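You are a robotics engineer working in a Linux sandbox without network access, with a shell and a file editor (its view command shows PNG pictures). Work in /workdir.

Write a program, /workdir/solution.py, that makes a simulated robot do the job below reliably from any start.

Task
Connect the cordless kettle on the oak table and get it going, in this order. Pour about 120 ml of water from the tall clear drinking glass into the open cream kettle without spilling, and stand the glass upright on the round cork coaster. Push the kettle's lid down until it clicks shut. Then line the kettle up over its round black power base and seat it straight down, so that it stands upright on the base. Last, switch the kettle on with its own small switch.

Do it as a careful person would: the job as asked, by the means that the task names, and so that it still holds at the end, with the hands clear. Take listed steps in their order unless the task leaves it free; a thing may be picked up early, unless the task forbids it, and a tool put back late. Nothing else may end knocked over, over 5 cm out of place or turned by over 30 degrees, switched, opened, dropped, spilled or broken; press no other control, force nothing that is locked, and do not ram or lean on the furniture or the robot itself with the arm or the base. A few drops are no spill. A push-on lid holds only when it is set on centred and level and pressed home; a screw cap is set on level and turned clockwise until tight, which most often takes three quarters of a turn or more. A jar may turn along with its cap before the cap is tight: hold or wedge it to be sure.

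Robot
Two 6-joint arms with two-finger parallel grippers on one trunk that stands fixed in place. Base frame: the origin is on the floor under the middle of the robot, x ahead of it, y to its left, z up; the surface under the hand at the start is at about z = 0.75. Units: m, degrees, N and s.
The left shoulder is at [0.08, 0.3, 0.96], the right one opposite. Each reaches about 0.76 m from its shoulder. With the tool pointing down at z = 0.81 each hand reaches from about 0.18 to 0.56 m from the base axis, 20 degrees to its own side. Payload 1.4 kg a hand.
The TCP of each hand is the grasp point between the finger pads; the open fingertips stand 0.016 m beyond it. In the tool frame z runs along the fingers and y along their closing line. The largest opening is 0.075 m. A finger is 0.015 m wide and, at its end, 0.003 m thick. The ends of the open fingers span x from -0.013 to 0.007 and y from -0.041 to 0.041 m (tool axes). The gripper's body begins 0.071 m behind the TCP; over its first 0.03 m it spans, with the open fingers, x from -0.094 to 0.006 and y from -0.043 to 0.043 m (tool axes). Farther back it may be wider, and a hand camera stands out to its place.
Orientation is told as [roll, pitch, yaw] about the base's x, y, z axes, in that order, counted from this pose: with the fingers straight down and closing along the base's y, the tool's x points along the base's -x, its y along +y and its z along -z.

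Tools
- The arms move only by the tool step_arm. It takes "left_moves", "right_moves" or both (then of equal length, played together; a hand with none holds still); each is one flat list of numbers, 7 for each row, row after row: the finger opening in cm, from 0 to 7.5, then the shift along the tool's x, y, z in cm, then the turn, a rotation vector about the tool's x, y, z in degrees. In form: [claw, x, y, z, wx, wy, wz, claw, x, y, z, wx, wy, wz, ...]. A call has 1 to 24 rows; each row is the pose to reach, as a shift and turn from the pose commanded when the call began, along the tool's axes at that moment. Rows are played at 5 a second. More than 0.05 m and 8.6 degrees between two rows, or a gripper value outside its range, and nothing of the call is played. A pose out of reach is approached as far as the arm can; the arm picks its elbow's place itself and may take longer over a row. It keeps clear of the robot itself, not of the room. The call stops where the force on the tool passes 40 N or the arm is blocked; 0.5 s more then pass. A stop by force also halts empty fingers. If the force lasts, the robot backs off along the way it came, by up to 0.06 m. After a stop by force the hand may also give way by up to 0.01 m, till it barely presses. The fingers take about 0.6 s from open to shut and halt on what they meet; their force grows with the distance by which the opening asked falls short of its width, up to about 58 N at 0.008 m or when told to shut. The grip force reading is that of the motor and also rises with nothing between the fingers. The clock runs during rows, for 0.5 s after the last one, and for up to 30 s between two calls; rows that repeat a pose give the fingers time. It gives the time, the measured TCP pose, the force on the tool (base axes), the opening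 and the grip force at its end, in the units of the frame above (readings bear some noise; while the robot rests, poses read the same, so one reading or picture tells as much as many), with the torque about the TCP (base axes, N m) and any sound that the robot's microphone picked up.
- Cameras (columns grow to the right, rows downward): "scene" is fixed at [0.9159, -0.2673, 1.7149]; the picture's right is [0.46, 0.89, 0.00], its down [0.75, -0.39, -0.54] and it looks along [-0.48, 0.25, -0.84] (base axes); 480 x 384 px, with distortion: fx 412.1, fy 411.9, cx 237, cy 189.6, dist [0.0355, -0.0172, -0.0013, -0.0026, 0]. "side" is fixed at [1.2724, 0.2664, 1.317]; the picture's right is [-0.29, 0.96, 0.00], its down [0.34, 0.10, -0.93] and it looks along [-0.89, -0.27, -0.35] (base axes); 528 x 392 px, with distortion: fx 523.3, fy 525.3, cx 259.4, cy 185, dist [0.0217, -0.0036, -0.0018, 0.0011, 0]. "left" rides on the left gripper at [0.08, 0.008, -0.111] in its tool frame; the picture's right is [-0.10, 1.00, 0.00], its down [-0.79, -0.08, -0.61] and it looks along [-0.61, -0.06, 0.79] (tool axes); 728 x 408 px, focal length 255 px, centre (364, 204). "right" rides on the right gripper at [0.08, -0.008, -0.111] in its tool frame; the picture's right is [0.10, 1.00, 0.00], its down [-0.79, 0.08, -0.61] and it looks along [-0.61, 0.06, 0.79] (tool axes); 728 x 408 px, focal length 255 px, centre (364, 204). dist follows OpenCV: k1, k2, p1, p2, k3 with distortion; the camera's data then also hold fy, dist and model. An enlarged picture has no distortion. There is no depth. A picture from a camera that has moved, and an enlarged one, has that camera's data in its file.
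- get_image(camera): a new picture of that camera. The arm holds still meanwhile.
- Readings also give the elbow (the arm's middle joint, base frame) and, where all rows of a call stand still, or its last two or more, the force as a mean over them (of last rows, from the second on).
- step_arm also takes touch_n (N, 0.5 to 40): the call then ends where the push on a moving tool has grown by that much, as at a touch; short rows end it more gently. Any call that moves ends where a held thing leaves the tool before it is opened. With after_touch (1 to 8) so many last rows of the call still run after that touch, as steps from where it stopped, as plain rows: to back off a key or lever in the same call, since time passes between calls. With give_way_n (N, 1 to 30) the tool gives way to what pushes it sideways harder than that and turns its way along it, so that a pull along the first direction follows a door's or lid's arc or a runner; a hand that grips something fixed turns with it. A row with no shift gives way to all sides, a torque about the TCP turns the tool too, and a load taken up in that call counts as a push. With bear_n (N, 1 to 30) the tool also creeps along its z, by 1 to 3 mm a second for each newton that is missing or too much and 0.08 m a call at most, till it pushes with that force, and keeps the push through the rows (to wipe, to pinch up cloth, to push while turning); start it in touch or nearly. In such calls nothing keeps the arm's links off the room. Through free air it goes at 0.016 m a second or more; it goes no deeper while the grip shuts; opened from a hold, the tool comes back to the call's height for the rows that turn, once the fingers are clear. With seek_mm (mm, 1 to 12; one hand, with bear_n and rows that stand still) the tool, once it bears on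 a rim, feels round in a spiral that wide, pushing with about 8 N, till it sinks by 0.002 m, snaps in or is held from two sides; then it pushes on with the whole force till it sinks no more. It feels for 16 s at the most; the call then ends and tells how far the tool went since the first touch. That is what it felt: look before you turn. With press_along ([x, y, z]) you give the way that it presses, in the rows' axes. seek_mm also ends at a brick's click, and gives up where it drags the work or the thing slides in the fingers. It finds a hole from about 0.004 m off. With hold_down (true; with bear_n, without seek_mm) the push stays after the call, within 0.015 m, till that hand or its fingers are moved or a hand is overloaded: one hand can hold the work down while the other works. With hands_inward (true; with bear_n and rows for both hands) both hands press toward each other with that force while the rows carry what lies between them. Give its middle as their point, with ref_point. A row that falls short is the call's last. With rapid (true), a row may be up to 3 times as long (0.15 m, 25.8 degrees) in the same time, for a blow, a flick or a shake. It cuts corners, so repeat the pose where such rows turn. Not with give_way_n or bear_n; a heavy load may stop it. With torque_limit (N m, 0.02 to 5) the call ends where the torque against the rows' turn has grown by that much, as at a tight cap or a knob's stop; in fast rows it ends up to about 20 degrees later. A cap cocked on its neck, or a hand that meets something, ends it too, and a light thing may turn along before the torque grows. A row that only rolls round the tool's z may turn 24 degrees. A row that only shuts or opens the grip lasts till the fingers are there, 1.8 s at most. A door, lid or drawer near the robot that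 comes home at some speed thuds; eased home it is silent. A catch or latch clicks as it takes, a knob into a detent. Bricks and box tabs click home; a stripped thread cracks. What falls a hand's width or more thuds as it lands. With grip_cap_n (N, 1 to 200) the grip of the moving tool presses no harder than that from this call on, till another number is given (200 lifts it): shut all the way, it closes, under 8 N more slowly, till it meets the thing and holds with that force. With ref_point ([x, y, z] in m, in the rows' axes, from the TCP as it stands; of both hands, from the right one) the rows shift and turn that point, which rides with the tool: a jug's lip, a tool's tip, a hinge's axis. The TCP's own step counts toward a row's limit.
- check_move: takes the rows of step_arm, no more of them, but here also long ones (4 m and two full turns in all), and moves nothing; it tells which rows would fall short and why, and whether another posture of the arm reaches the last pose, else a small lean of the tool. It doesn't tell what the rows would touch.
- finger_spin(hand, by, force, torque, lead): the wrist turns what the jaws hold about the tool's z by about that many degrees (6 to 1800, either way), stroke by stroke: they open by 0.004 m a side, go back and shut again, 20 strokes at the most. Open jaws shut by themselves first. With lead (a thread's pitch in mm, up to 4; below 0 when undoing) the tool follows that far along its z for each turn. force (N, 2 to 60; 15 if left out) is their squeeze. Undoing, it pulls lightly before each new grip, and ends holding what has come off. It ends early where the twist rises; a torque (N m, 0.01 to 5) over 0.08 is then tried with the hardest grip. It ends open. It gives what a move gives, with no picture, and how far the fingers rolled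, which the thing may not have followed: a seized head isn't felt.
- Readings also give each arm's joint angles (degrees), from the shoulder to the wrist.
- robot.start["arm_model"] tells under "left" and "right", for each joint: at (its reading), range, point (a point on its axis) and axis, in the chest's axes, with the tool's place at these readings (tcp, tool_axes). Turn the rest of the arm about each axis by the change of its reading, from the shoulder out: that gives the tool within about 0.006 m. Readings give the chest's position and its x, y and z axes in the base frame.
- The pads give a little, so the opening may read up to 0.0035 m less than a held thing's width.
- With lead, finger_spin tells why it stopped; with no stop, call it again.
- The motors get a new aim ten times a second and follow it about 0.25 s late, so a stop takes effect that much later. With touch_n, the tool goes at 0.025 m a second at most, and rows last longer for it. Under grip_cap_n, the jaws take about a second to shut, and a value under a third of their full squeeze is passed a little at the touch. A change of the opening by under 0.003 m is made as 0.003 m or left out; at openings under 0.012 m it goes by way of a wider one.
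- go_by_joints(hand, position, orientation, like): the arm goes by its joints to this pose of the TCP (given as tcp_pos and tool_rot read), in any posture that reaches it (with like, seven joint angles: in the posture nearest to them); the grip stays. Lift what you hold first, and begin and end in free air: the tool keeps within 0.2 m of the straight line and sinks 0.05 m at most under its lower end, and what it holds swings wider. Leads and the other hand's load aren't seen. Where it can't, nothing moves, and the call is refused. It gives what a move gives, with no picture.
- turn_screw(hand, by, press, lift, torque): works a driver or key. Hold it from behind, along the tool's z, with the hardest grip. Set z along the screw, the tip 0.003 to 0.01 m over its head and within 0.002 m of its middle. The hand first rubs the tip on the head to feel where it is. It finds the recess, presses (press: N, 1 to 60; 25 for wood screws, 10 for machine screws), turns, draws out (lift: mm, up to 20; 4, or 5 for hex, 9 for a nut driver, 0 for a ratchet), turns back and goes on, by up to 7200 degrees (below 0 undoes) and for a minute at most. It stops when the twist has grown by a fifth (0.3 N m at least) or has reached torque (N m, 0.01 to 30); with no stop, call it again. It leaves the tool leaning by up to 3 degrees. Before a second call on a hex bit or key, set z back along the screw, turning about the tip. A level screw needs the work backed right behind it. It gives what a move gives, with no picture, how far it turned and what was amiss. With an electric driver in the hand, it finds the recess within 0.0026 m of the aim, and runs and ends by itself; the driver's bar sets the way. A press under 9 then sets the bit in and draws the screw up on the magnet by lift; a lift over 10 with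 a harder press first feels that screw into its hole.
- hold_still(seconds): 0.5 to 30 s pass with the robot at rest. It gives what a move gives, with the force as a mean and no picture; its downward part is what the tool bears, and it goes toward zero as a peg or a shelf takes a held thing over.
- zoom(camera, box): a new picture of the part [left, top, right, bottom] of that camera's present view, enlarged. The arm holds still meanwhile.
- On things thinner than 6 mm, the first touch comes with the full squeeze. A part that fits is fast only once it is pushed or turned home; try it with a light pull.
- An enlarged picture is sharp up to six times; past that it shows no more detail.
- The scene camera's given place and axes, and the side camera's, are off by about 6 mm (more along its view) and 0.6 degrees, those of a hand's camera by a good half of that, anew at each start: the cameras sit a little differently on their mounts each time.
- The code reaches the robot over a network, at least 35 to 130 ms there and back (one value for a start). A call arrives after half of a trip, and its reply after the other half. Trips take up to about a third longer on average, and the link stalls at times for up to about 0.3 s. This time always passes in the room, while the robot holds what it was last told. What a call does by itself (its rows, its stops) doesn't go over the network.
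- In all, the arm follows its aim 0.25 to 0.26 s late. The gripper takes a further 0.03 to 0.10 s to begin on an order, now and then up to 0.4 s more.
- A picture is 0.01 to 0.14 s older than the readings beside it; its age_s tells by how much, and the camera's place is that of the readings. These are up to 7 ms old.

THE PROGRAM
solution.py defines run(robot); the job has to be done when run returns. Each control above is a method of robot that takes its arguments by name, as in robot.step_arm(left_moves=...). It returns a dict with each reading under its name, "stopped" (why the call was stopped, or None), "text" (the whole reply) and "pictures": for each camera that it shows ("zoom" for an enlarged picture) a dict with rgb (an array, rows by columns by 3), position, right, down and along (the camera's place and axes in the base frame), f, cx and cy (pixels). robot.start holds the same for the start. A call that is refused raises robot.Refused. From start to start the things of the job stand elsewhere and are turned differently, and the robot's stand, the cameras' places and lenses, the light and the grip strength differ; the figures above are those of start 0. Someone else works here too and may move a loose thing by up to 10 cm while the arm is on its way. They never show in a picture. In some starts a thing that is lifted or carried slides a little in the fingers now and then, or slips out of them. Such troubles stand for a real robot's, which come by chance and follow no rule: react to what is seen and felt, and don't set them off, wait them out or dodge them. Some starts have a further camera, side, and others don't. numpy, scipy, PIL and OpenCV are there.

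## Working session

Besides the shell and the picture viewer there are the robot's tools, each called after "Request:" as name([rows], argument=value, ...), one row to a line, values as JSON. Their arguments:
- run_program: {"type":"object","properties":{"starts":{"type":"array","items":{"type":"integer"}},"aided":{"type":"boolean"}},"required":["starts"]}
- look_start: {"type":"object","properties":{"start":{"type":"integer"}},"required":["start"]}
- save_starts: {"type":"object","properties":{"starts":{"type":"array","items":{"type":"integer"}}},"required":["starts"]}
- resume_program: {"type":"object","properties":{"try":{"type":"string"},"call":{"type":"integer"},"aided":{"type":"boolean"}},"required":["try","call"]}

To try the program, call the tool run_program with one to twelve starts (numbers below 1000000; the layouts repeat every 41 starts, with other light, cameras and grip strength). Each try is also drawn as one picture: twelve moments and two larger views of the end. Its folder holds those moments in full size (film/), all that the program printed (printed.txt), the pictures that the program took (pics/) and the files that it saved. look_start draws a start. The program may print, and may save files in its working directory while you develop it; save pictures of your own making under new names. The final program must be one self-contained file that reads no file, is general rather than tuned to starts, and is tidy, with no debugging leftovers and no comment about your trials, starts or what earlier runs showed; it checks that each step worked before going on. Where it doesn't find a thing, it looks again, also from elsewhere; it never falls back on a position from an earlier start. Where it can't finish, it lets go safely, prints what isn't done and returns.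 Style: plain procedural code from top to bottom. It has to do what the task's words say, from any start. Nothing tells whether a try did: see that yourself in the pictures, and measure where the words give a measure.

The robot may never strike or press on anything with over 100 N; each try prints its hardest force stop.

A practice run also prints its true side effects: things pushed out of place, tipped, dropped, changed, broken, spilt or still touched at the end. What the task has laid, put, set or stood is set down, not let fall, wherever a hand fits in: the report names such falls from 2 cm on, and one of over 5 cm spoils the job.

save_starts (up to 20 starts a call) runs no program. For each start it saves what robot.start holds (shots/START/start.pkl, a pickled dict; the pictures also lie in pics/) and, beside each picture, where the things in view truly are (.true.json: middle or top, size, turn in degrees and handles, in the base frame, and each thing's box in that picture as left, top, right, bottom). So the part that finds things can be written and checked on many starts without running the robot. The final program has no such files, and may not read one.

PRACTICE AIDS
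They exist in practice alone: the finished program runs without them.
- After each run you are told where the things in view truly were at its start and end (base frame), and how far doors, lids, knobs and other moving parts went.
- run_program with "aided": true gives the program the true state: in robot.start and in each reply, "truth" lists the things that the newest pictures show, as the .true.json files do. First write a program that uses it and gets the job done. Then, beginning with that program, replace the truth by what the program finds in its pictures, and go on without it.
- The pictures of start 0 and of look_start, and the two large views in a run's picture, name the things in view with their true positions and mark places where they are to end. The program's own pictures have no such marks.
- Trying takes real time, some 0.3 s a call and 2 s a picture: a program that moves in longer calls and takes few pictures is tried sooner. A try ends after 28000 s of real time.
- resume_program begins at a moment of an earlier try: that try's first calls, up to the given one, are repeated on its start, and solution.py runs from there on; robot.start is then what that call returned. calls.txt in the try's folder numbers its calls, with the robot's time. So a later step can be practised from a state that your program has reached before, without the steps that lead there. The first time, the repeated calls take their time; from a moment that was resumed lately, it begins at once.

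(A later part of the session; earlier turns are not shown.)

```bash
cd /workdir; wc -l src/*; cat dev/mk.sh; cat dev/ed.py; cat src/p5*
```

```text
  347 src/p1.py
  390 src/p2.py
  283 src/p3.py
  234 src/p4.py
  579 src/p5.py
 1833 total
#!/bin/bash
cd /workdir; if [ "$1" = final ]; then cat src/p[1-9].py > solution.py; else cat src/p[1-9].py "$@" dev/harness.py > solution.py; fi; python -c "import ast;ast.parse(open('solution.py').read())"; wc -l solution.py
def sub(f, old, new):
    f='/workdir/'+f; s=open(f).read(); assert s.count(old)==1,(f,s.count(old),old[:60]); open(f,'w').write(s.replace(old,new))
def between(f, a, b, new):
    f='/workdir/'+f; s=open(f).read(); i=s.index(a); j=s.index(b,i) if b else len(s); open(f,'w').write(s[:i]+new+s[j:])


# ---------------------------------------------------------------- the kettle's place

# With its handle to the left, the kettle is open to the right hand and handy for the left one.
HANDY = at(0.48, 0.02, TABLE) @ rot(2, 95 * DEG)


def sliding_grips():
    """Ways onto the handle and the rim for sliding the kettle round, with opening, width and a cost."""
    aside, down = grid(np.arange(-60, 61, 15) * DEG, np.array([30, 45]) * DEG)
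    handle = at(0.123, 0, 0.11) @ pointing(np.pi + aside, down) @ at(z=0.002)
    grips = [(grip @ at(z=[-0.075, -0.035, 0]), 0.05, 0.023, 0.001 * abs(turn)) for grip, turn in zip(handle, aside)]
    for side in (-1, 1) * (now["lid"] > 0):
        rim = rot(2, side * 142 * DEG) @ at(0.058, 0, 0.184) @ rot(1, -6 * DEG) @ pointing(-side * np.pi / 2, 40 * DEG)
        grips.append((at(z=np.array([0.07, 0.04, 0])) @ rim, 0.04, 0.009, 0.005))
    return grips


def awkwardness(T):
    crowding = sum(np.maximum(0.19 - apart(T, pose(name)), 0) for name in ("glass", "coaster"))
    return 0.03 * np.abs(wrap(yaw_of(T) - yaw_of(HANDY))) + 0.15 * apart(T, HANDY) + 0.25 * crowding


def best_stroke(least_gain):
    """The hand, grip and path that bring the kettle nearest to its handy place in one go."""
    K = pose("kettle")
    spots = np.vstack([HANDY[:2, 3] + [(0, 0), (0.04, 0), (-0.04, 0), (0, 0.04), (0.04, 0.04), (-0.04, 0.04)], K[:2, 3]])
    spot, share = grid(np.arange(len(spots)), [1, 0.8, 0.55, 0.3])
    t = np.linspace(0, 1, 9)[1:]
    x, y = K[:2, 3, None, None] + (spots[spot] - K[:2, 3]).T[..., None] * t
    paths = at(x, y, TABLE) @ rot(2, yaw_of(K) + wrap(yaw_of(HANDY) - yaw_of(K)) * share[:, None] * t)
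    gains = awkwardness(K) - awkwardness(paths[:, -1])
    paths, gains = paths[gains > least_gain], gains[gains > least_gain]
    best = (0.0, None)
    for hand in HANDS:
        for ways, opening, width, cost in sliding_grips() * (len(paths) > 0):
            merits = rate(hand, (K @ ways)[None], opening, "kettle")
            if merits[0] > 0:
                merits = np.minimum(merits, rate(hand, paths @ ways[-1], width, "kettle", ways[-1]))
                merits = np.minimum(merits, rate(hand, paths[:, -1:] @ ways[0], opening, "kettle", ways[0]))
                merits = np.where(merits > 0, merits + gains - cost - 0.004 * (hand == "right"), -1)
                if merits.max() > best[0]:
                    best = merits.max(), (hand, ways, opening, width, paths[merits.argmax()])
    return best[1]


def make_handy(needs):
    """Slide the kettle round on the table until the arms have room for all that is still to come."""
    for strokes_left in range(4, -1, -1):
        least = min(plan()[0] for plan in needs)
        stroke = best_stroke(0.002 if least < 0.004 else 0.007) if least < 0.012 and strokes_left else None
        if stroke is None:
            break
        hand, ways, opening, width, path = stroke
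        reach(hand, "kettle", ways, opening)
        grasp(hand, "kettle", opening, width)
        carry(path, 0.0, 0.012, 4 * DEG)
        if tilt_of(pose("kettle")) > 2.5 * DEG:
            carry([at(*pose("kettle")[:2, 3], TABLE) @ rot(2, yaw_of(pose("kettle")))], 0.0, 0.006, 2 * DEG)
        let_go()
        observe("kettle", [look(hand)] + look_at("kettle", [other_hand(hand)]))
        travel(hand, survey_poses(hand)[0], WIDEST)
    if least < 0:
        raise RuntimeError("the kettle cannot be brought to a handy place")


# ---------------------------------------------------------------- pouring

WANTED_DROP = 120e-6 / (np.pi * BORE ** 2)
FULL_GLASS, WATER_PER_METRE = 4.7, 9810 * np.pi * BORE ** 2  # newtons
# The ways onto the glass, the best first: the hand comes level or from above, to one of several grips.
GLASS_WAYS = [at(-np.array(back), 0, height + np.array(up)) @ pointing(0, down * DEG)
              for back, up in (([0.075, 0.04, 0], [0, 0, 0]), ([0.03, 0.02, 0], [0.105, 0.045, 0]))
              for height, down in ((0.1, 24), (0.105, 28), (0.115, 32), (0.095, 20))]
HEADINGS = np.arange(-80, 91, 7) * DEG
# At each tilt of the glass: how far its lip is past the kettle's middle, and how high over the rim.
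POUR_TILTS = np.array([0, 30, 50, 62, 75, 91]) * DEG
POUR_LIP = [-0.1, -0.085, -0.055, -0.022, -0.02, -0.02], [0.06, 0.06, 0.06, 0.048, 0.04, 0.04]


def pour_poses(toward, spin, tilt):
    past, over = [np.interp(tilt, POUR_TILTS, values) for values in POUR_LIP]
    lip = at(*pose("kettle")[:3, 3]) @ rot(2, toward) @ at(past, 0, KETTLE_HEIGHT + over)
    return lip @ rot(1, tilt) @ at(-GLASS_RADIUS, 0, -GLASS_HEIGHT) @ rot(2, spin)


def plan_pour(grip):
    """The merit of the best way to pour, its direction, and how the hand is turned against that."""
    toward, spin = grid(np.arange(60, 131, 7) * DEG, np.arange(-55, -4, 10) * DEG)
    poses = pour_poses(toward[:, None], spin[:, None], POUR_TILTS)
    merits = rate("right", poses @ grip, 2 * GLASS_RADIUS, "glass", grip, FULL_GLASS)
    merits = np.minimum(merits, 2 * (0.047 - sinkage("right", poses[:, -2], "glass", grip, FULL_GLASS)))
    best = np.argmax(merits - 0.003 * np.abs(spin + 30 * DEG) - 0.001 * np.abs(toward - 100 * DEG))
    return merits[best], toward[best], spin[best]


def glass_merits(T, ways):
    """For each of HEADINGS, how well the hand can take the glass at T, or leave it there."""
    spots, grip = at(*T[:3, 3]) @ rot(2, HEADINGS)[:, None], ways[-1]
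    empty = supposing("glass", T, rate, "right", spots @ ways, WIDEST, "glass")
    laden = rate("right", at(z=np.array([0.025, 0.04])) @ spots @ grip, 2 * GLASS_RADIUS, "glass", grip, FULL_GLASS)
    return np.minimum(empty, laden)


def over_coaster(ways):
    """The merit of the best way to hold the glass just over the coaster, and that pose."""
    top = pose("coaster") @ at(z=COASTER_HEIGHT)
    merits, poses = glass_merits(top, ways), at(*top[:2, 3], top[2, 3] + 0.028) @ rot(2, HEADINGS)
    best = np.argmax(merits - 0.001 * np.abs(HEADINGS - 40 * DEG))
    return merits[best], poses[best]


def on_show(grip):
    """A free pose in which the glass is held up to the left hand's camera."""
    x, y, z, heading = grid([0.41, 0.37, 0.45, 0.5], [-0.17, -0.13, -0.22, -0.27], [0.06, 0.12], [60, 45, 30])
    poses = at(x, y, TABLE + z) @ rot(2, heading * DEG)
    merits = rate("right", poses[:, None] @ grip, 2 * GLASS_RADIUS, "glass", grip, FULL_GLASS)
    return poses[np.argmax(merits - 0.03 * np.linalg.norm(poses[:, :3, 3] - poses[0, :3, 3], axis=1) + 1e-5 * heading)]


def plan_glass(to_pour=True):
    """The merit, heading and ways for taking the glass, such that they suit the coaster and the pouring too."""
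    options = []
    for rank, ways in enumerate(GLASS_WAYS):
        merit, goal = over_coaster(ways)
        if to_pour:
            merit, goal = min(merit, plan_pour(ways[-1])[0]), on_show(ways[-1])
        merits = np.minimum(glass_merits(pose("glass"), ways), merit + 0.003)
        options += [(merit - 0.0007 * rank - 0.001 * abs(heading - yaw_of(goal)), heading, ways, goal)
                    for merit, heading in zip(merits, HEADINGS) if merit > 0]
    for option in sorted(options, key=lambda option: -option[0]):
        _, heading, ways, goal = option
        paths = carry_paths(at(*pose("glass")[:2, 3], TABLE + 0.03) @ rot(2, heading), goal)[0]
        if rate("right", paths @ ways[-1], 2 * GLASS_RADIUS, "glass", ways[-1], FULL_GLASS).max() > 0:
            return option
    return -1, None, None, None


def look_at_hold(highest=0.128):
    """Correct the grip's height if the right camera shows that the glass has slid down; gives that view."""
    view, held = look("right"), now["held"]
    rim, clear = rim_between_fingers(view, *held["grip"][2, 3] + np.array([0.008, 0.072]))
    if clear > 0.18:
        held["grip"] = at(z=GLASS_HEIGHT - rim) @ held["grip"]
        follow()
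    if held["grip"][2, 3] > highest:
        raise RuntimeError("the glass has slid down in the fingers")
    return view


def take_glass(to_pour):
    """Set the left hand to watch, then take the glass with the right one and lift it."""
    merit, heading, ways, goal = plan_glass(to_pour)
    if merit < 0:
        raise RuntimeError("there is no way to take the glass")
    stops = list(at(*pose("glass")[:3, 3]) @ rot(2, heading) @ ways)
    if to_pour:
        stops += list(pour_poses(*plan_pour(ways[-1])[1:], POUR_TILTS) @ ways[-1])
    watch("left", "glass", goal, stops + [goal @ ways[-1]])
    now["x"][SLOT["glass"]][5] = heading
    reach("right", "glass", ways, WIDEST)
    grasp("right", "glass", WIDEST, 0.059)
    lift(0.035, glass_weight())
    look_at_hold()


def glass_weight():
    return FULL_GLASS - WATER_PER_METRE * (now["full"] - now["level"])


def wedges():
    """Tilts of the glass, and the levels at which the water stops running out at them."""
    tilts, x = np.linspace(60, 89, 200)[:, None] * DEG, np.linspace(-BORE, BORE, 200)
    depth = GLASS_HEIGHT - GLASS_FLOOR + 0.003 / np.cos(tilts) - (BORE - x) * np.tan(tilts)
    levels = GLASS_FLOOR + np.average(np.maximum(depth, 0), 1, np.sqrt(np.maximum(BORE ** 2 - x ** 2, 0)))
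    return tilts[:, 0], np.minimum.accumulate(levels)


def tilt_that_keeps(level):
    tilts, levels = wedges()
    return np.interp(-level, -levels, tilts)


def read_level(cameras, lowest, highest, enough):
    """The water's level by one camera after another until it is clear enough; None if none shows it."""
    readings = []
    for camera in cameras:
        if sum(weight for _, weight in readings) < enough:
            level, clear = water_level(look_at("glass", [camera])[0], lowest, highest)
            readings += [(level, clear - 0.06)] * int(clear > 0.08)
    if not readings:
        return None
    levels, weights = np.array(sorted(readings)).T
    return levels[np.searchsorted(np.cumsum(weights), weights.sum() / 2)]


def level_at_first():
    """Read the level in the standing glass; if it does not show, take one hand after the other nearer."""
    level = read_level(["right", "left"] + fixed_cameras(), 0.058, 0.14, 0.4)
    for hand in HANDS:
        if level is None:
            watch(hand, "glass", pose("glass"), [tool_pose(other_hand(hand))])
            observe("glass", [look(hand)])
            level = read_level([hand], 0.058, 0.14, 0.4)
            travel(hand, survey_poses(hand)[0], WIDEST)
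    if level is None:
        raise RuntimeError("the water's level is not to be seen")
    return level


def level_in_hand(expected, doubt):
    """Hold the glass up to the left camera, let the water come to rest and read its level, if it shows."""
    now["trim"]["right"] = np.zeros(6)
    carry(way_to(on_show(now["held"]["grip"])))
    call("hold_still", seconds=2.5)
    observe_held([look_at_hold()] + look_at("glass", ["left"]))
    level = read_level(["left"] + fixed_cameras(), expected - doubt, expected + doubt, 0.12)
    return expected if level is None else level


def tip_glass(toward, spin, tilt):
    """Tip the glass over the kettle, wait while the water runs, and right it again."""
    before, slow = glass_weight(), min(tilt_that_keeps(now["level"]) - 3 * DEG, tilt - 3 * DEG)
    after = FULL_GLASS - WATER_PER_METRE * WANTED_DROP
    try:
        carry(pour_poses(toward, spin, np.linspace(0, slow, 16)))
        ahead = np.clip(slow - tilt_of(pose("glass")), -4 * DEG, 4 * DEG)
        aims = np.linspace(slow, tilt + ahead - 0.7 * DEG, 8)
        carry(pour_poses(toward, spin, aims), np.linspace(before, after, 8), 0.004, 1 * DEG)
        for _ in range(5):
            call("hold_still", seconds=1.0)
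            follow()
            lacking = tilt - tilt_of(pose("glass"))
            if lacking < 0.25 * DEG:
                break
            aims = aims[-1:] + min(lacking, 1.5 * DEG)
            carry(pour_poses(toward, spin, aims), None, 0.004, 1 * DEG)
        call("hold_still", seconds=2.0)
    finally:
        follow()
        now["tipped"] = tilt_of(pose("glass"))
        now["level"] = min(now["level"], np.interp(now["tipped"] - now["lag"], *wedges()))
        if still_held():
            carry(pour_poses(toward, spin, np.linspace(now["tipped"], 0, 16)), glass_weight())


def pour():
    """Pour in a few goes, reading the level after each and learning from it how far to tip."""
    if now["full"] is None:
        see_lid()
        if now["lid"] == 0:
            raise RuntimeError("the kettle is not open")
        now["full"] = now["level"] = level_at_first()
    make_handy([plan_glass, plan_lid, plan_carry])
    take_glass(True)
    for _ in range(7):
        if now["tipped"] is None:
            now["full"] = now["level"] = level_in_hand(now["level"], 0.007)
        else:
            now["level"] = level_in_hand(now["level"], 0.016)
            now["lag"] = np.clip(now["tipped"] - tilt_that_keeps(now["level"]), -2 * DEG, 5 * DEG)
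        goal = now["full"] - WANTED_DROP
        if now["level"] < goal + 0.0025:
            print(f"Poured about {(now['full'] - now['level']) / WANTED_DROP * 120:.0f} ml.")
            return
        for _ in range(4):
            merit, toward, spin = plan_pour(now["held"]["grip"])
            if merit < 0:
                raise RuntimeError("there is no room to pour")
            carry(way_to(pour_poses(toward, spin, 0.0)))
            look_at_hold()
            if observe("kettle", look_at("kettle", ["left"])) < 0.015:
                tip_glass(toward, spin, tilt_that_keeps(goal + (0.001 if now["tipped"] else 0.01)) + now["lag"])
                break
    raise RuntimeError("the water is not down to its mark")


def plan_coaster():
    grip = now["held"]["grip"]
    merit, goal = over_coaster(np.array([grip @ now["way_out"]["right"], grip]))
    if merit < 0:
        raise RuntimeError("the coaster is out of reach")
    return goal


def stand_glass():
    """Stand the glass in the middle of the coaster, and see that it is there."""
    if now["held"] is None:
        if apart(pose("glass"), pose("coaster")) < 0.014:
            return
        take_glass(False)
    else:
        goal = plan_coaster()
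        watch("left", "coaster", goal, np.array([pose("glass"), goal]) @ now["held"]["grip"])
        observe("coaster", look_at("coaster", ["left"]))
    for _ in range(4):
        goal = plan_coaster()
        carry(way_to(goal))
        views = [look_at_hold(GLASS_HEIGHT)] + look_at("glass", ["left"], 0.04)
        observe_held(views)
        moved = observe("coaster", views)
        learn_trim("right")
        if moved < 0.015:
            break
    # The soft arm reaches a little farther out as it comes down.
    spot = pose("coaster")[:2, 3] - 0.005 * unit((pose("coaster") - arm_root("right"))[:2, 3])
    set_down(at(*spot, TABLE + COASTER_HEIGHT - 0.001) @ rot(2, yaw_of(goal)))
    let_go()
    views = [look("right")] + look_at("glass", ["left"], 0.04)
    observe("coaster", views)
    observe("glass", views)
    if apart(pose("glass"), pose("coaster")) > 0.014:
        raise RuntimeError("the glass is not in the middle of the coaster")
    travel("right", survey_poses("right")[0], WIDEST)


# ---------------------------------------------------------------- the lid

def best_of(paths, opening, cost):
    """The merit of the best of some paths on the kettle for the left hand, and that path."""
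    merits = rate("left", pose("kettle") @ paths, opening, "kettle")
    best = np.argmax(merits - cost)
    return merits[best], paths[best]


def plan_lid():
    """Both fingertips come up behind the open lid and push it along its arc."""
    aside, down = grid(np.arange(-40, 41, 10) * DEG, np.array([30, 40, 50]) * DEG)
    spots = lid_pose(LID_OPEN - np.array([0, 0, 8, 16, 24]) * DEG) @ at(-0.02, 0, 0.204 + np.array([0.07, 0.025, 0, 0, 0]))
    paths = at(*spots[:, :3, 3].T) @ pointing(np.pi + aside, down)[:, None] @ at(z=-0.014)
    return best_of(paths, 0.06, 0.004 * np.abs(aside) + 0.004 * np.abs(down - 40 * DEG))


def plan_press():
    heading, down = grid(np.arange(0, 360, 15) * DEG, np.array([45, 55, 65, 75]) * DEG)
    paths = at(-0.008, 0, 0.203 + np.array([0.06, 0.015, 0])) @ pointing(heading, down)[:, None] @ inv(TCP_TO_TIP)
    return best_of(paths, 0.05, -0.005 * down)


def press_until_click(hand, T, depths):
    """Press straight down from a pose, a little deeper each time; tells whether something clicked."""
    clicks = now["clicks"]
    for depth in depths:
        move(hand, at(z=-depth) @ T, 0.005)
        if now["clicks"] > clicks:
            break
    return now["clicks"] > clicks


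def see_lid():
    """Settle from the pictures whether the lid is open or down, by which outline finds more edges."""
    views = look_at("kettle", list(HANDS) + fixed_cameras())
    before, edges = (now["x"], now["P"]), {0.0: 0.0, LID_OPEN: 15.0}
    for angle in edges:
        now.update(x=before[0].copy(), P=before[1].copy(), shaken=None)
        set_lid(angle)
        for view in views:
            take_in(view, "kettle")
            edges[angle] += outline_scores(view, "kettle")[0].sum()
    now.update(x=before[0], P=before[1], shaken=None)
    set_lid(max(edges, key=edges.get))
    observe("kettle", views)


def shut_lid():
    """Push the lid over; unless it has clicked by then, press it home."""
    clicks = now["clicks"]
    see_lid()
    if now["lid"] > 0:
        make_handy([plan_lid])
        path = plan_lid()[1]
        reach("left", "kettle", path[:2], 0.06)
        drive("left", joints_for("left", pose("kettle") @ path[2:]), 0.008, 3 * DEG)
        call("hold_still", seconds=1.0)
        move("left", pose("kettle") @ path[0])
        now["way_out"]["left"] = None
        see_lid()
    if now["lid"] > 0:
        raise RuntimeError("the lid is still open")
    if now["clicks"] == clicks:
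        make_handy([plan_press])
        path = plan_press()[1]
        reach("left", "kettle", path[:2], 0.05)
        press_until_click("left", pose("kettle") @ path[2], np.arange(0.005, 0.031, 0.005))
        move("left", pose("kettle") @ path[0])
        now["way_out"]["left"] = None


# ---------------------------------------------------------------- the base

FULL_KETTLE = 11.3  # newtons
# The fingers pinch the handle and stand against the wall with their tips, which bears the kettle's leverage.
CARRY_WAYS = at([0.112, 0.09, 0.068], 0, [0.222, 0.155, 0.125]) @ pointing(np.pi, 50 * DEG) @ inv(TCP_TO_TIP)
SEAT_YAWS = np.arange(170, 256, 5) * DEG


def plan_seat(grip):
    """The merit of the best way to turn the kettle on its base, and that pose."""
    seats = at(*pose("base")[:2, 3], TABLE + BASE_SEAT) @ rot(2, SEAT_YAWS)[:, None]
    laden = rate("left", at(z=np.array([0.024, 0.036])) @ seats @ grip, 0.02, "kettle", grip, FULL_KETTLE)
    empty = [supposing("kettle", seat, rate, "left", (seat @ CARRY_WAYS)[None], 0.045, "kettle") for seat in seats[:, 0]]
    merits = np.minimum(laden, np.ravel(empty))
    sunk = sinkage("left", seats[:, 0], "kettle", grip, FULL_KETTLE)
    best = np.argmax(merits - 0.15 * sunk - 0.005 * np.abs(SEAT_YAWS - 220 * DEG))
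    return merits[best], seats[best, 0]


def plan_carry():
    """The merit of taking the kettle, with its lid down, where it stands and carrying it to its base."""
    K, grip, lid = pose("kettle"), CARRY_WAYS[-1], now["lid"]
    now["lid"] = 0.0
    merit, seat = plan_seat(grip)
    paths = carry_paths(at(z=0.045) @ upright(K), at(z=0.024) @ seat)[0]
    carrying = rate("left", paths @ grip, 0.02, "kettle", grip, FULL_KETTLE).max()
    taking = rate("left", (K @ CARRY_WAYS)[None], 0.045, "kettle")[0]
    now["lid"] = lid
    return min(merit, carrying, taking, 2 * (0.084 - sinkage("left", paths[0, 0], "kettle", grip, FULL_KETTLE))), seat


def off_centre():
    return (pose("kettle") - pose("base"))[:2, 3]


def is_seated():
    return np.linalg.norm(off_centre()) < 0.007 and tilt_of(pose("kettle")) < 5.5 * DEG


def look_at_seat():
    """Update the held kettle and its base from all sides; gives how far the base has gone."""
    views = [look(camera, (pose("base") @ at(z=0.07))[:3, 3], 0.19) for camera in ["right"] + fixed_cameras()]
    views.insert(0, look("left"))
    observe_held(views)
    return observe("base", views)


def seat_kettle():
    """Carry the kettle over its base, line it up and lower it; if it lands off centre, lift it and aim off."""
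    if is_seated():
        return
    if not touches_base(pose("kettle")):
        make_handy([plan_carry])
    stops = np.array([pose("kettle"), at(z=0.03) @ plan_carry()[1]]) @ CARRY_WAYS[-1]
    watch("right", "base", at(z=0.06) @ pose("base"), stops)
    observe("base", look_at("base", ["right"]))
    reach("left", "kettle", CARRY_WAYS, 0.045)
    set_opening("left", 0.028)
    move("left", pose("kettle") @ at(-0.015) @ CARRY_WAYS[-1], 0.005)
    grasp("left", "kettle", 0.045, 0.021)
    lift(0.045, FULL_KETTLE)
    observe_held([look("left")] + look_at("kettle", ["right"]))
    if now["held"]["grip"][2, 3] > CARRY_WAYS[-1, 2, 3] + 0.018:
        raise RuntimeError("the kettle has slid down in the fingers")
    learn_trim("left")
    drift = np.zeros(2)
    for _ in range(4):
        for _ in range(4):
            merit, seat = plan_seat(now["held"]["grip"])
            if merit < 0:
                raise RuntimeError("the base is out of reach")
            seat = at(*-drift) @ seat
            carry(np.concatenate([way_to(at(z=0.024) @ seat), [at(z=0.036) @ seat]]), None, 0.045, 8 * DEG)
            look_at_seat()
            learn_trim("left")
            if np.linalg.norm(off_centre() + drift) < 0.006:
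                break
        set_down(at(*pose("base")[:2, 3] - drift, seat[2, 3]) @ rot(2, yaw_of(seat)))
        look_at_seat()
        if is_seated():
            break
        drift = np.clip(drift + off_centre(), -0.015, 0.015)
        lift(0.036, FULL_KETTLE)
    else:
        raise RuntimeError("the kettle does not land in the middle of its base")
    let_go()
    views = [look("left")] + look_at("base", ["right"] + fixed_cameras(), 0.05)
    observe("base", views)
    observe("kettle", views)
    if not is_seated():
        raise RuntimeError("the kettle is not seated on its base")


# ---------------------------------------------------------------- the switch

def lamp_is_lit():
    """Whether the left camera shows the blue lamp on the switch's paddle."""
    paddle = pose("kettle") @ SWITCH
    view = look("left", paddle[:3, 3], 0.04)
    corners = project(view, place(paddle, rings((0.016, 0.003), (0.016, -0.012))))
    inside = cv2.fillConvexPoly(np.zeros_like(view["free"]), cv2.convexHull(corners.astype(np.int32)), 1)
    red, _, blue = view["rgb"][inside > 0].T
    return np.sum(blue - red > 35) > 0.001 * len(red) + 5


def switch_on():
    """Press the paddle down with the shut fingers until it clicks, and see that its lamp stays lit."""
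    seat_kettle()
    aside, down = grid(np.arange(-60, 61, 15) * DEG, np.array([35, 45, 55]) * DEG)
    tips = SWITCH @ at(0.004, 0, 0.003 + np.array([0.05, 0.02, 0])) @ pointing(np.pi + aside, down)[:, None]
    merit, path = best_of(tips @ inv(TCP_TO_TIP), 0.0, 0.003 * np.abs(aside) + 0.005 * np.abs(down - 45 * DEG))
    if merit < 0:
        raise RuntimeError("the switch is out of reach")
    reach("left", "kettle", path[:2], 0.0)
    if not lamp_is_lit():
        press_until_click("left", pose("kettle") @ path[2], np.arange(0.002, 0.017, 0.002))
    move("left", pose("kettle") @ path[0])
    now["way_out"]["left"] = None
    if not lamp_is_lit():
        raise RuntimeError("the switch's lamp is not lit")


# ---------------------------------------------------------------- the job

STEPS = [("pouring the water into the kettle", pour), ("standing the glass on the coaster", stand_glass),
         ("shutting the lid", shut_lid), ("seating the kettle on its base", seat_kettle),
         ("switching the kettle on", switch_on)]


def begin(robot):
    now.update(robot=robot, reply=robot.start, clicks=0, wall=0.475, wanted={}, held=None)
    now.update(full=None, level=None, tipped=None, lag=1.0 * DEG)
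    now.update(aim={hand: read_pose(hand) for hand in HANDS}, trim={hand: np.zeros(6) for hand in HANDS},
               opening=dict.fromkeys(HANDS, WIDEST), way_out=dict.fromkeys(HANDS), shunned={hand: [] for hand in HANDS})
    begin_estimate()
    now["whole"] = {camera: make_view(camera, picture) for camera, picture in robot.start["pictures"].items()}
    for hand in HANDS:
        rise(hand)
        take_in(dict(now["whole"][hand], free=np.ones_like(now["whole"][hand]["free"])), "fingers")


def put_back():
    """Stand what is held where it was taken, or else right where it is."""
    held = now["held"]
    if held["weight"] > 0 and still_held():
        follow()
        goal = held["home"]
        try:
            carry(np.concatenate([way_to(at(z=0.025) @ goal), [at(z=0.037) @ goal]]), None, 0.04, 8 * DEG)
        except RuntimeError:
            goal = at(*pose(held["name"])[:2, 3], TABLE) @ rot(2, yaw_of(pose(held["name"])))
        if still_held():
            set_down(goal)


def clear_hands():
    """Put down and let go of what is held, and take both hands up and away."""
    moves = [put_back, let_go] * (now["held"] is not None)
    moves += [lambda hand=hand: withdraw(hand) for hand in HANDS]
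    for action in moves:
        try:
            action()
        except (RuntimeError, now["robot"].Refused) as trouble:
            print(f"While clearing the hands: {trouble}.")


def withdraw(hand):
    draw_back(hand)
    travel(hand, survey_poses(hand)[0], WIDEST)


def run(robot):
    begin(robot)
    for number, (words, step) in enumerate(STEPS):
        for attempt in range(5):
            try:
                if attempt:
                    survey(["kettle", "base", "coaster", "glass"])
                know_all()
                now["wall"] = max(now["wall"], pose("base")[1, 3] + 0.165) if number + attempt == 0 else now["wall"]
                step()
                break
            except (RuntimeError, robot.Refused) as trouble:
                print(f"Trouble with {words}: {trouble}.")
                clear_hands()
        else:
            print("Not done: " + "; ".join(words for words, _ in STEPS[number:]) + ".")
            return
    clear_hands()
    print("All steps are done.")
```

```bash
cd /workdir; cat src/p4*
```

```text
# ---------------------------------------------------------------- looking

# The parts of the table in which the things are searched, as two corners each.
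AREAS = {"kettle": ((0.3, -0.22), (0.72, 0.4)), "base": ((0.27, 0.08), (0.72, 0.5)),
         "coaster": ((0.33, -0.46), (0.8, 0.0)), "bowl": ((0.25, -0.5), (0.65, -0.15)),
         "glass": ((0.22, -0.45), (0.78, 0.03))}
MIDDLE = {"kettle": (0.13, 0.22), "base": (0.01, 0.16), "coaster": (0.0, 0.13), "glass": (0.09, 0.14)}


def look(camera, around=None, radius=None):
    """A new view from a camera: all that it sees, or enlarged around a point."""
    if around is None:
        view = make_view(camera, call("get_image", camera=camera)["pictures"][camera])
        if read_opening(camera) > WIDEST - 0.001:
            take_in(dict(view, free=np.ones_like(view["free"]), maps={}), "fingers")
            view["free"] = free_of_robot(view)
        return view
    whole = dict(now["whole"][camera], joints={hand: read_joints(hand) for hand in HANDS})
    spot = place(inv(camera_pose(whole)), np.array([around]))[0]
    size = np.array(whole["rgb"].shape[1::-1])
    half = np.minimum(size * np.maximum(radius * whole["f"][0] / np.linalg.norm(spot) / size[1], 1 / 12), size / 2)
    middle = np.clip(to_pixels(whole, spot), half, size - half)
    box = np.r_[middle - half, middle + half].round().astype(int).tolist()
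    return make_view(camera, call("zoom", camera=camera, box=box)["pictures"]["zoom"])


def fixed_cameras():
    return [camera for camera in ("scene", "side") if camera in now["whole"]]


def look_at(name, cameras, more=0.0):
    height, radius = MIDDLE[name]
    return [look(camera, (pose(name) @ at(z=height))[:3, 3], radius + more) for camera in cameras]


def survey(names):
    """Find these things from above the table, with a second try from other places."""
    for spot in range(2):
        for hand in HANDS:
            if not holds(hand):
                travel(hand, survey_poses(hand)[spot], WIDEST)
        views = [look(hand) for hand in HANDS] + [look("right", (0.47, -0.2, 0.82), 0.2)]
        for camera in fixed_cameras():
            views += [look(camera, (0.5, -0.22, 0.82), 0.25), look(camera, (0.5, 0.15, 0.87), 0.3)]
        near = {name: pose(name)[:2, 3] + [[-0.14], [0.14]] for name in now["known"] if spot == 0}
        names = [name for name in names if not find(name, views, *near.get(name, AREAS[name]))]
        if not names:
            break
    if set(names) - {"bowl"}:
        raise RuntimeError("not found: " + ", ".join(names))


def know_all():
    missing = [name for name in AREAS if name not in now["known"]]
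    if set(missing) - {"bowl"}:
        survey(missing)


def convincing(merits):
    return max(merits) > SURE and sum(merits) > SURE


def observe(name, views):
    """Update a standing thing from new views, and from more if need be; gives how far it has gone."""
    before, views = pose(name), list(views)
    loosen(name, spread([0.0015, 0.0015, 0], [0, 0, name == "kettle"]))
    merits = [take_in(view, name) for view in views]
    for camera in list(HANDS) + fixed_cameras():
        if not convincing(merits) and all(view["camera"] != camera for view in views):
            views += look_at(name, [camera], 0.1)
            merits.append(take_in(views[-1], name))
    if not convincing(merits) and not find(name, views, before[:2, 3] - 0.13, before[:2, 3] + 0.13):
        raise RuntimeError(f"the {name} is not where it was")
    return apart(before, pose(name)) + 0.1 * abs(wrap(yaw_of(before) - yaw_of(pose(name))))


def watch(hand, name, T, other_poses):
    """Bring the idle hand's camera to see a thing at T, out of the way of the other hand at the given poses."""
    target = (T @ at(z=MIDDLE[name][0]))[:3, 3]
    x, y, z, dip = grid([0.2, 0.26, 0.32, 0.42], HANDS[hand] * np.array([-0.04, 0.03, 0.1, 0.17, 0.25]),
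                        [0.98, 1.04, 1.1, 1.17], np.array([12, 18]) * DEG)
    eyes = np.c_[x, y, z][:, None]
    down = np.arctan2(z - target[2], np.hypot(target[0] - x, target[1] - y))
    poses = at(x, y, z) @ pointing(np.arctan2(target[1] - y, target[0] - x), down + dip) @ at(*-CAMERA_SPOT)
    rays = eyes + np.linspace(0.05, 0.7, 12)[:, None] * (target - eyes)
    centres, radii = arm_balls(hand, joints_for(hand, poses))
    centres, radii = np.concatenate([centres, poses[:, None, :3, 3]], 1), np.r_[radii, 0.05]
    other = other_hand(hand)
    busy = joints_for(other, np.asarray(other_poses))
    room = np.min([room_at(hand, poses, WIDEST)] + [(from_arm(other, q, centres) - radii).min(1) / 2 for q in busy], 0)
    gaps = [from_thing(thing, pose(thing), rays) for thing in {"kettle", "bowl"} & now["known"]]
    sight = np.min(gaps + [from_arm(other, busy[-1], rays)], (0, 2))
    merit = np.minimum(sight, 0.04) - 0.03 * np.abs(down - 38 * DEG) - 0.05 * np.linalg.norm(target - eyes[:, 0], axis=1)
    travel(hand, poses[np.argmax(merit - 5 * np.maximum(0.025 - room, 0))], WIDEST)


# ---------------------------------------------------------------- holding

def holds(hand):
    return now["held"] is not None and now["held"]["hand"] == hand


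def look_again(hand, name):
    if observe(name, [look(hand)]) > 0.025:
        raise RuntimeError(f"the {name} has been moved")


def reach(hand, name, ways, opening):
    """Bring the tool to the last of some poses on a thing, looking at the thing from each of them."""
    travel(hand, pose(name) @ ways[0], opening, name)
    now["way_out"][hand] = inv(ways[-1]) @ ways[0]
    for way in list(ways[1:]) + [ways[-1]]:
        look_again(hand, name)
        learn_trim(hand)
        move(hand, pose(name) @ way, 0.015)


def grasp(hand, name, opening, width):
    """Shut the fingers and check by their gap that they hold the thing."""
    set_opening(hand, 0.0)
    now["held"] = {"hand": hand, "name": name, "grip": inv(pose(name)) @ tool_pose(hand), "home": pose(name),
                   "opening": opening, "width": width, "weight": 0.0}
    if not still_held():
        raise RuntimeError(f"the fingers have missed the {name}")


def still_held():
    return abs(read_opening(now["held"]["hand"]) - now["held"]["width"]) < 0.006


def follow(slide=0.001, degrees=0.5):
    """Tie the held thing to its hand in the estimate; it may have slid and turned that much between the pads."""
    hand, name, grip = [now["held"][key] for key in ("hand", "name", "grip")]
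    nudges = 1e-5 * np.vstack([np.zeros(SIZE + 6), np.eye(SIZE + 6)])
    x = now["x"] + nudges[:, :SIZE]
    tools = stand(hand, x) @ links(hand, read_joints(hand) + x[:, SLOT[hand]][:, :6])[3]
    sixes = np.array([six_of(T) for T in tools @ pose_of(nudges[:, SIZE:]) @ inv(grip)])
    J = wrap(sixes[1:] - sixes[0]).T / 1e-5
    A = np.eye(SIZE)
    A[SLOT[name]] = J[:, :SIZE]
    slip = J[:, SIZE:] * spread([slide, 0.3 * slide, slide], [0.4 * degrees, degrees, 0.4 * degrees])
    now["x"] = now["x"].copy()
    now["x"][SLOT[name]] = sixes[0]
    now["P"] = A @ now["P"] @ A.T + 1e-12 * np.eye(SIZE)
    now["P"][SLOT[name], SLOT[name]] += slip @ slip.T


def observe_held(views):
    """Update from new views how the held thing lies in the hand."""
    held = now["held"]
    before = now["x"], now["P"]
    for drop, slide, degrees in ((0, 0.004, 3), (0.005, 0.012, 8), (0.035, 0.012, 8)):
        now.update(x=before[0].copy(), P=before[1].copy())
        loosen(held["hand"], np.r_[np.full(6, 0.2 * DEG), np.zeros(12)])
        follow(slide, degrees)
        now["x"][SLOT[held["name"]]][2] -= drop
        merits = [take_in(view, held["name"]) for view in views]
        if convincing(merits):
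            held["grip"] = inv(pose(held["name"])) @ tool_pose(held["hand"])
            return
    now.update(x=before[0], P=before[1])
    raise RuntimeError(f"the {held['name']} is not seen in the hand")


def carry(poses, weights=None, step=0.03, angle=6 * DEG):
    """Take the held thing through some poses, aiming off for the weight that the arm bears at each."""
    held = now["held"]
    hand = held["hand"]
    weights = np.broadcast_to(held["weight"] if weights is None else weights, len(poses))
    q = joints_for(hand, np.asarray(poses) @ held["grip"])
    held["weight"] = weights[-1]
    drive(hand, q, step, angle, sag_of(hand, q, held["name"], held["grip"]) * weights[:, None])
    if not still_held():
        raise RuntimeError(f"the {held['name']} has slipped from the fingers")
    follow()


def upright(T):
    return at(*T[:3, 3]) @ rot(2, yaw_of(T))


def lift(height, weight):
    """Raise the held thing to an upright pose, taking up its weight bit by bit."""
    T = pose(now["held"]["name"])
    poses = np.concatenate([[T], line(T, at(z=height) @ upright(T), height / 8.5)])
    carry(poses, weight * np.minimum(np.linspace(0.2, 1.5, len(poses)), 1), 0.012, 2.5 * DEG)


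def carry_paths(start, goal):
    """Ways from one upright pose to another, straight or bowed, turning early or late, and their costs."""
    dx, dy, up, late = [a[:, None] for a in grid([0, -0.06, 0.06], [0, -0.06, 0.06], [0, 0.05, 0.12], [1, 0.5, 2])]
    t = np.linspace(0, 1, 15)[1:]
    bow, (x, y, z), shift = 4 * t * (1 - t), start[:3, 3], (goal - start)[:3, 3]
    climb = 1 - (1 - t) ** 4 if shift[2] > 0 else t ** 2
    spots = at(x + t * shift[0] + bow * dx, y + t * shift[1] + bow * dy, z + climb * shift[2] + bow * up)
    turns = rot(2, yaw_of(start) + wrap(yaw_of(goal) - yaw_of(start)) * t ** late)
    return spots @ turns, (0.02 * np.hypot(dx, dy) + 0.15 * up + 0.0003 * (late != 1))[:, 0]


def way_to(goal):
    """The best way for the held thing to an upright pose."""
    held = now["held"]
    paths, costs = carry_paths(upright(pose(held["name"])), goal)
    merits = rate(held["hand"], paths @ held["grip"], held["width"], held["name"], held["grip"], held["weight"])
    if merits.max() < 0:
        raise RuntimeError(f"there is no free way for the {held['name']}")
    return paths[np.argmax(merits - costs)]


def set_down(goal):
    """Lower the held thing straight onto its place, until that bears all its weight."""
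    height = pose(now["held"]["name"])[2, 3] - goal[2, 3]
    heights, shares = np.r_[np.linspace(0.8, 0, 5) * height, np.zeros(5)], np.r_[np.ones(5), np.linspace(0.8, 0, 5)]
    carry(at(z=heights) @ goal, now["held"]["weight"] * shares, 0.007, 2 * DEG)


def draw_back(hand):
    if now["way_out"][hand] is not None:
        way_out, now["way_out"][hand] = now["way_out"][hand], None
        move(hand, tool_pose(hand) @ way_out)


def let_go():
    """Ease the arm, open the fingers and draw them back the way they came."""
    held = now["held"]
    hand = held["hand"]
    follow()
    now["held"], now["trim"][hand] = None, np.zeros(6)
    stands_at(held["name"], pose(held["name"]), 0.006, 4)
    drive(hand, true_joints(hand))
    set_opening(hand, held["opening"])
    draw_back(hand)
```

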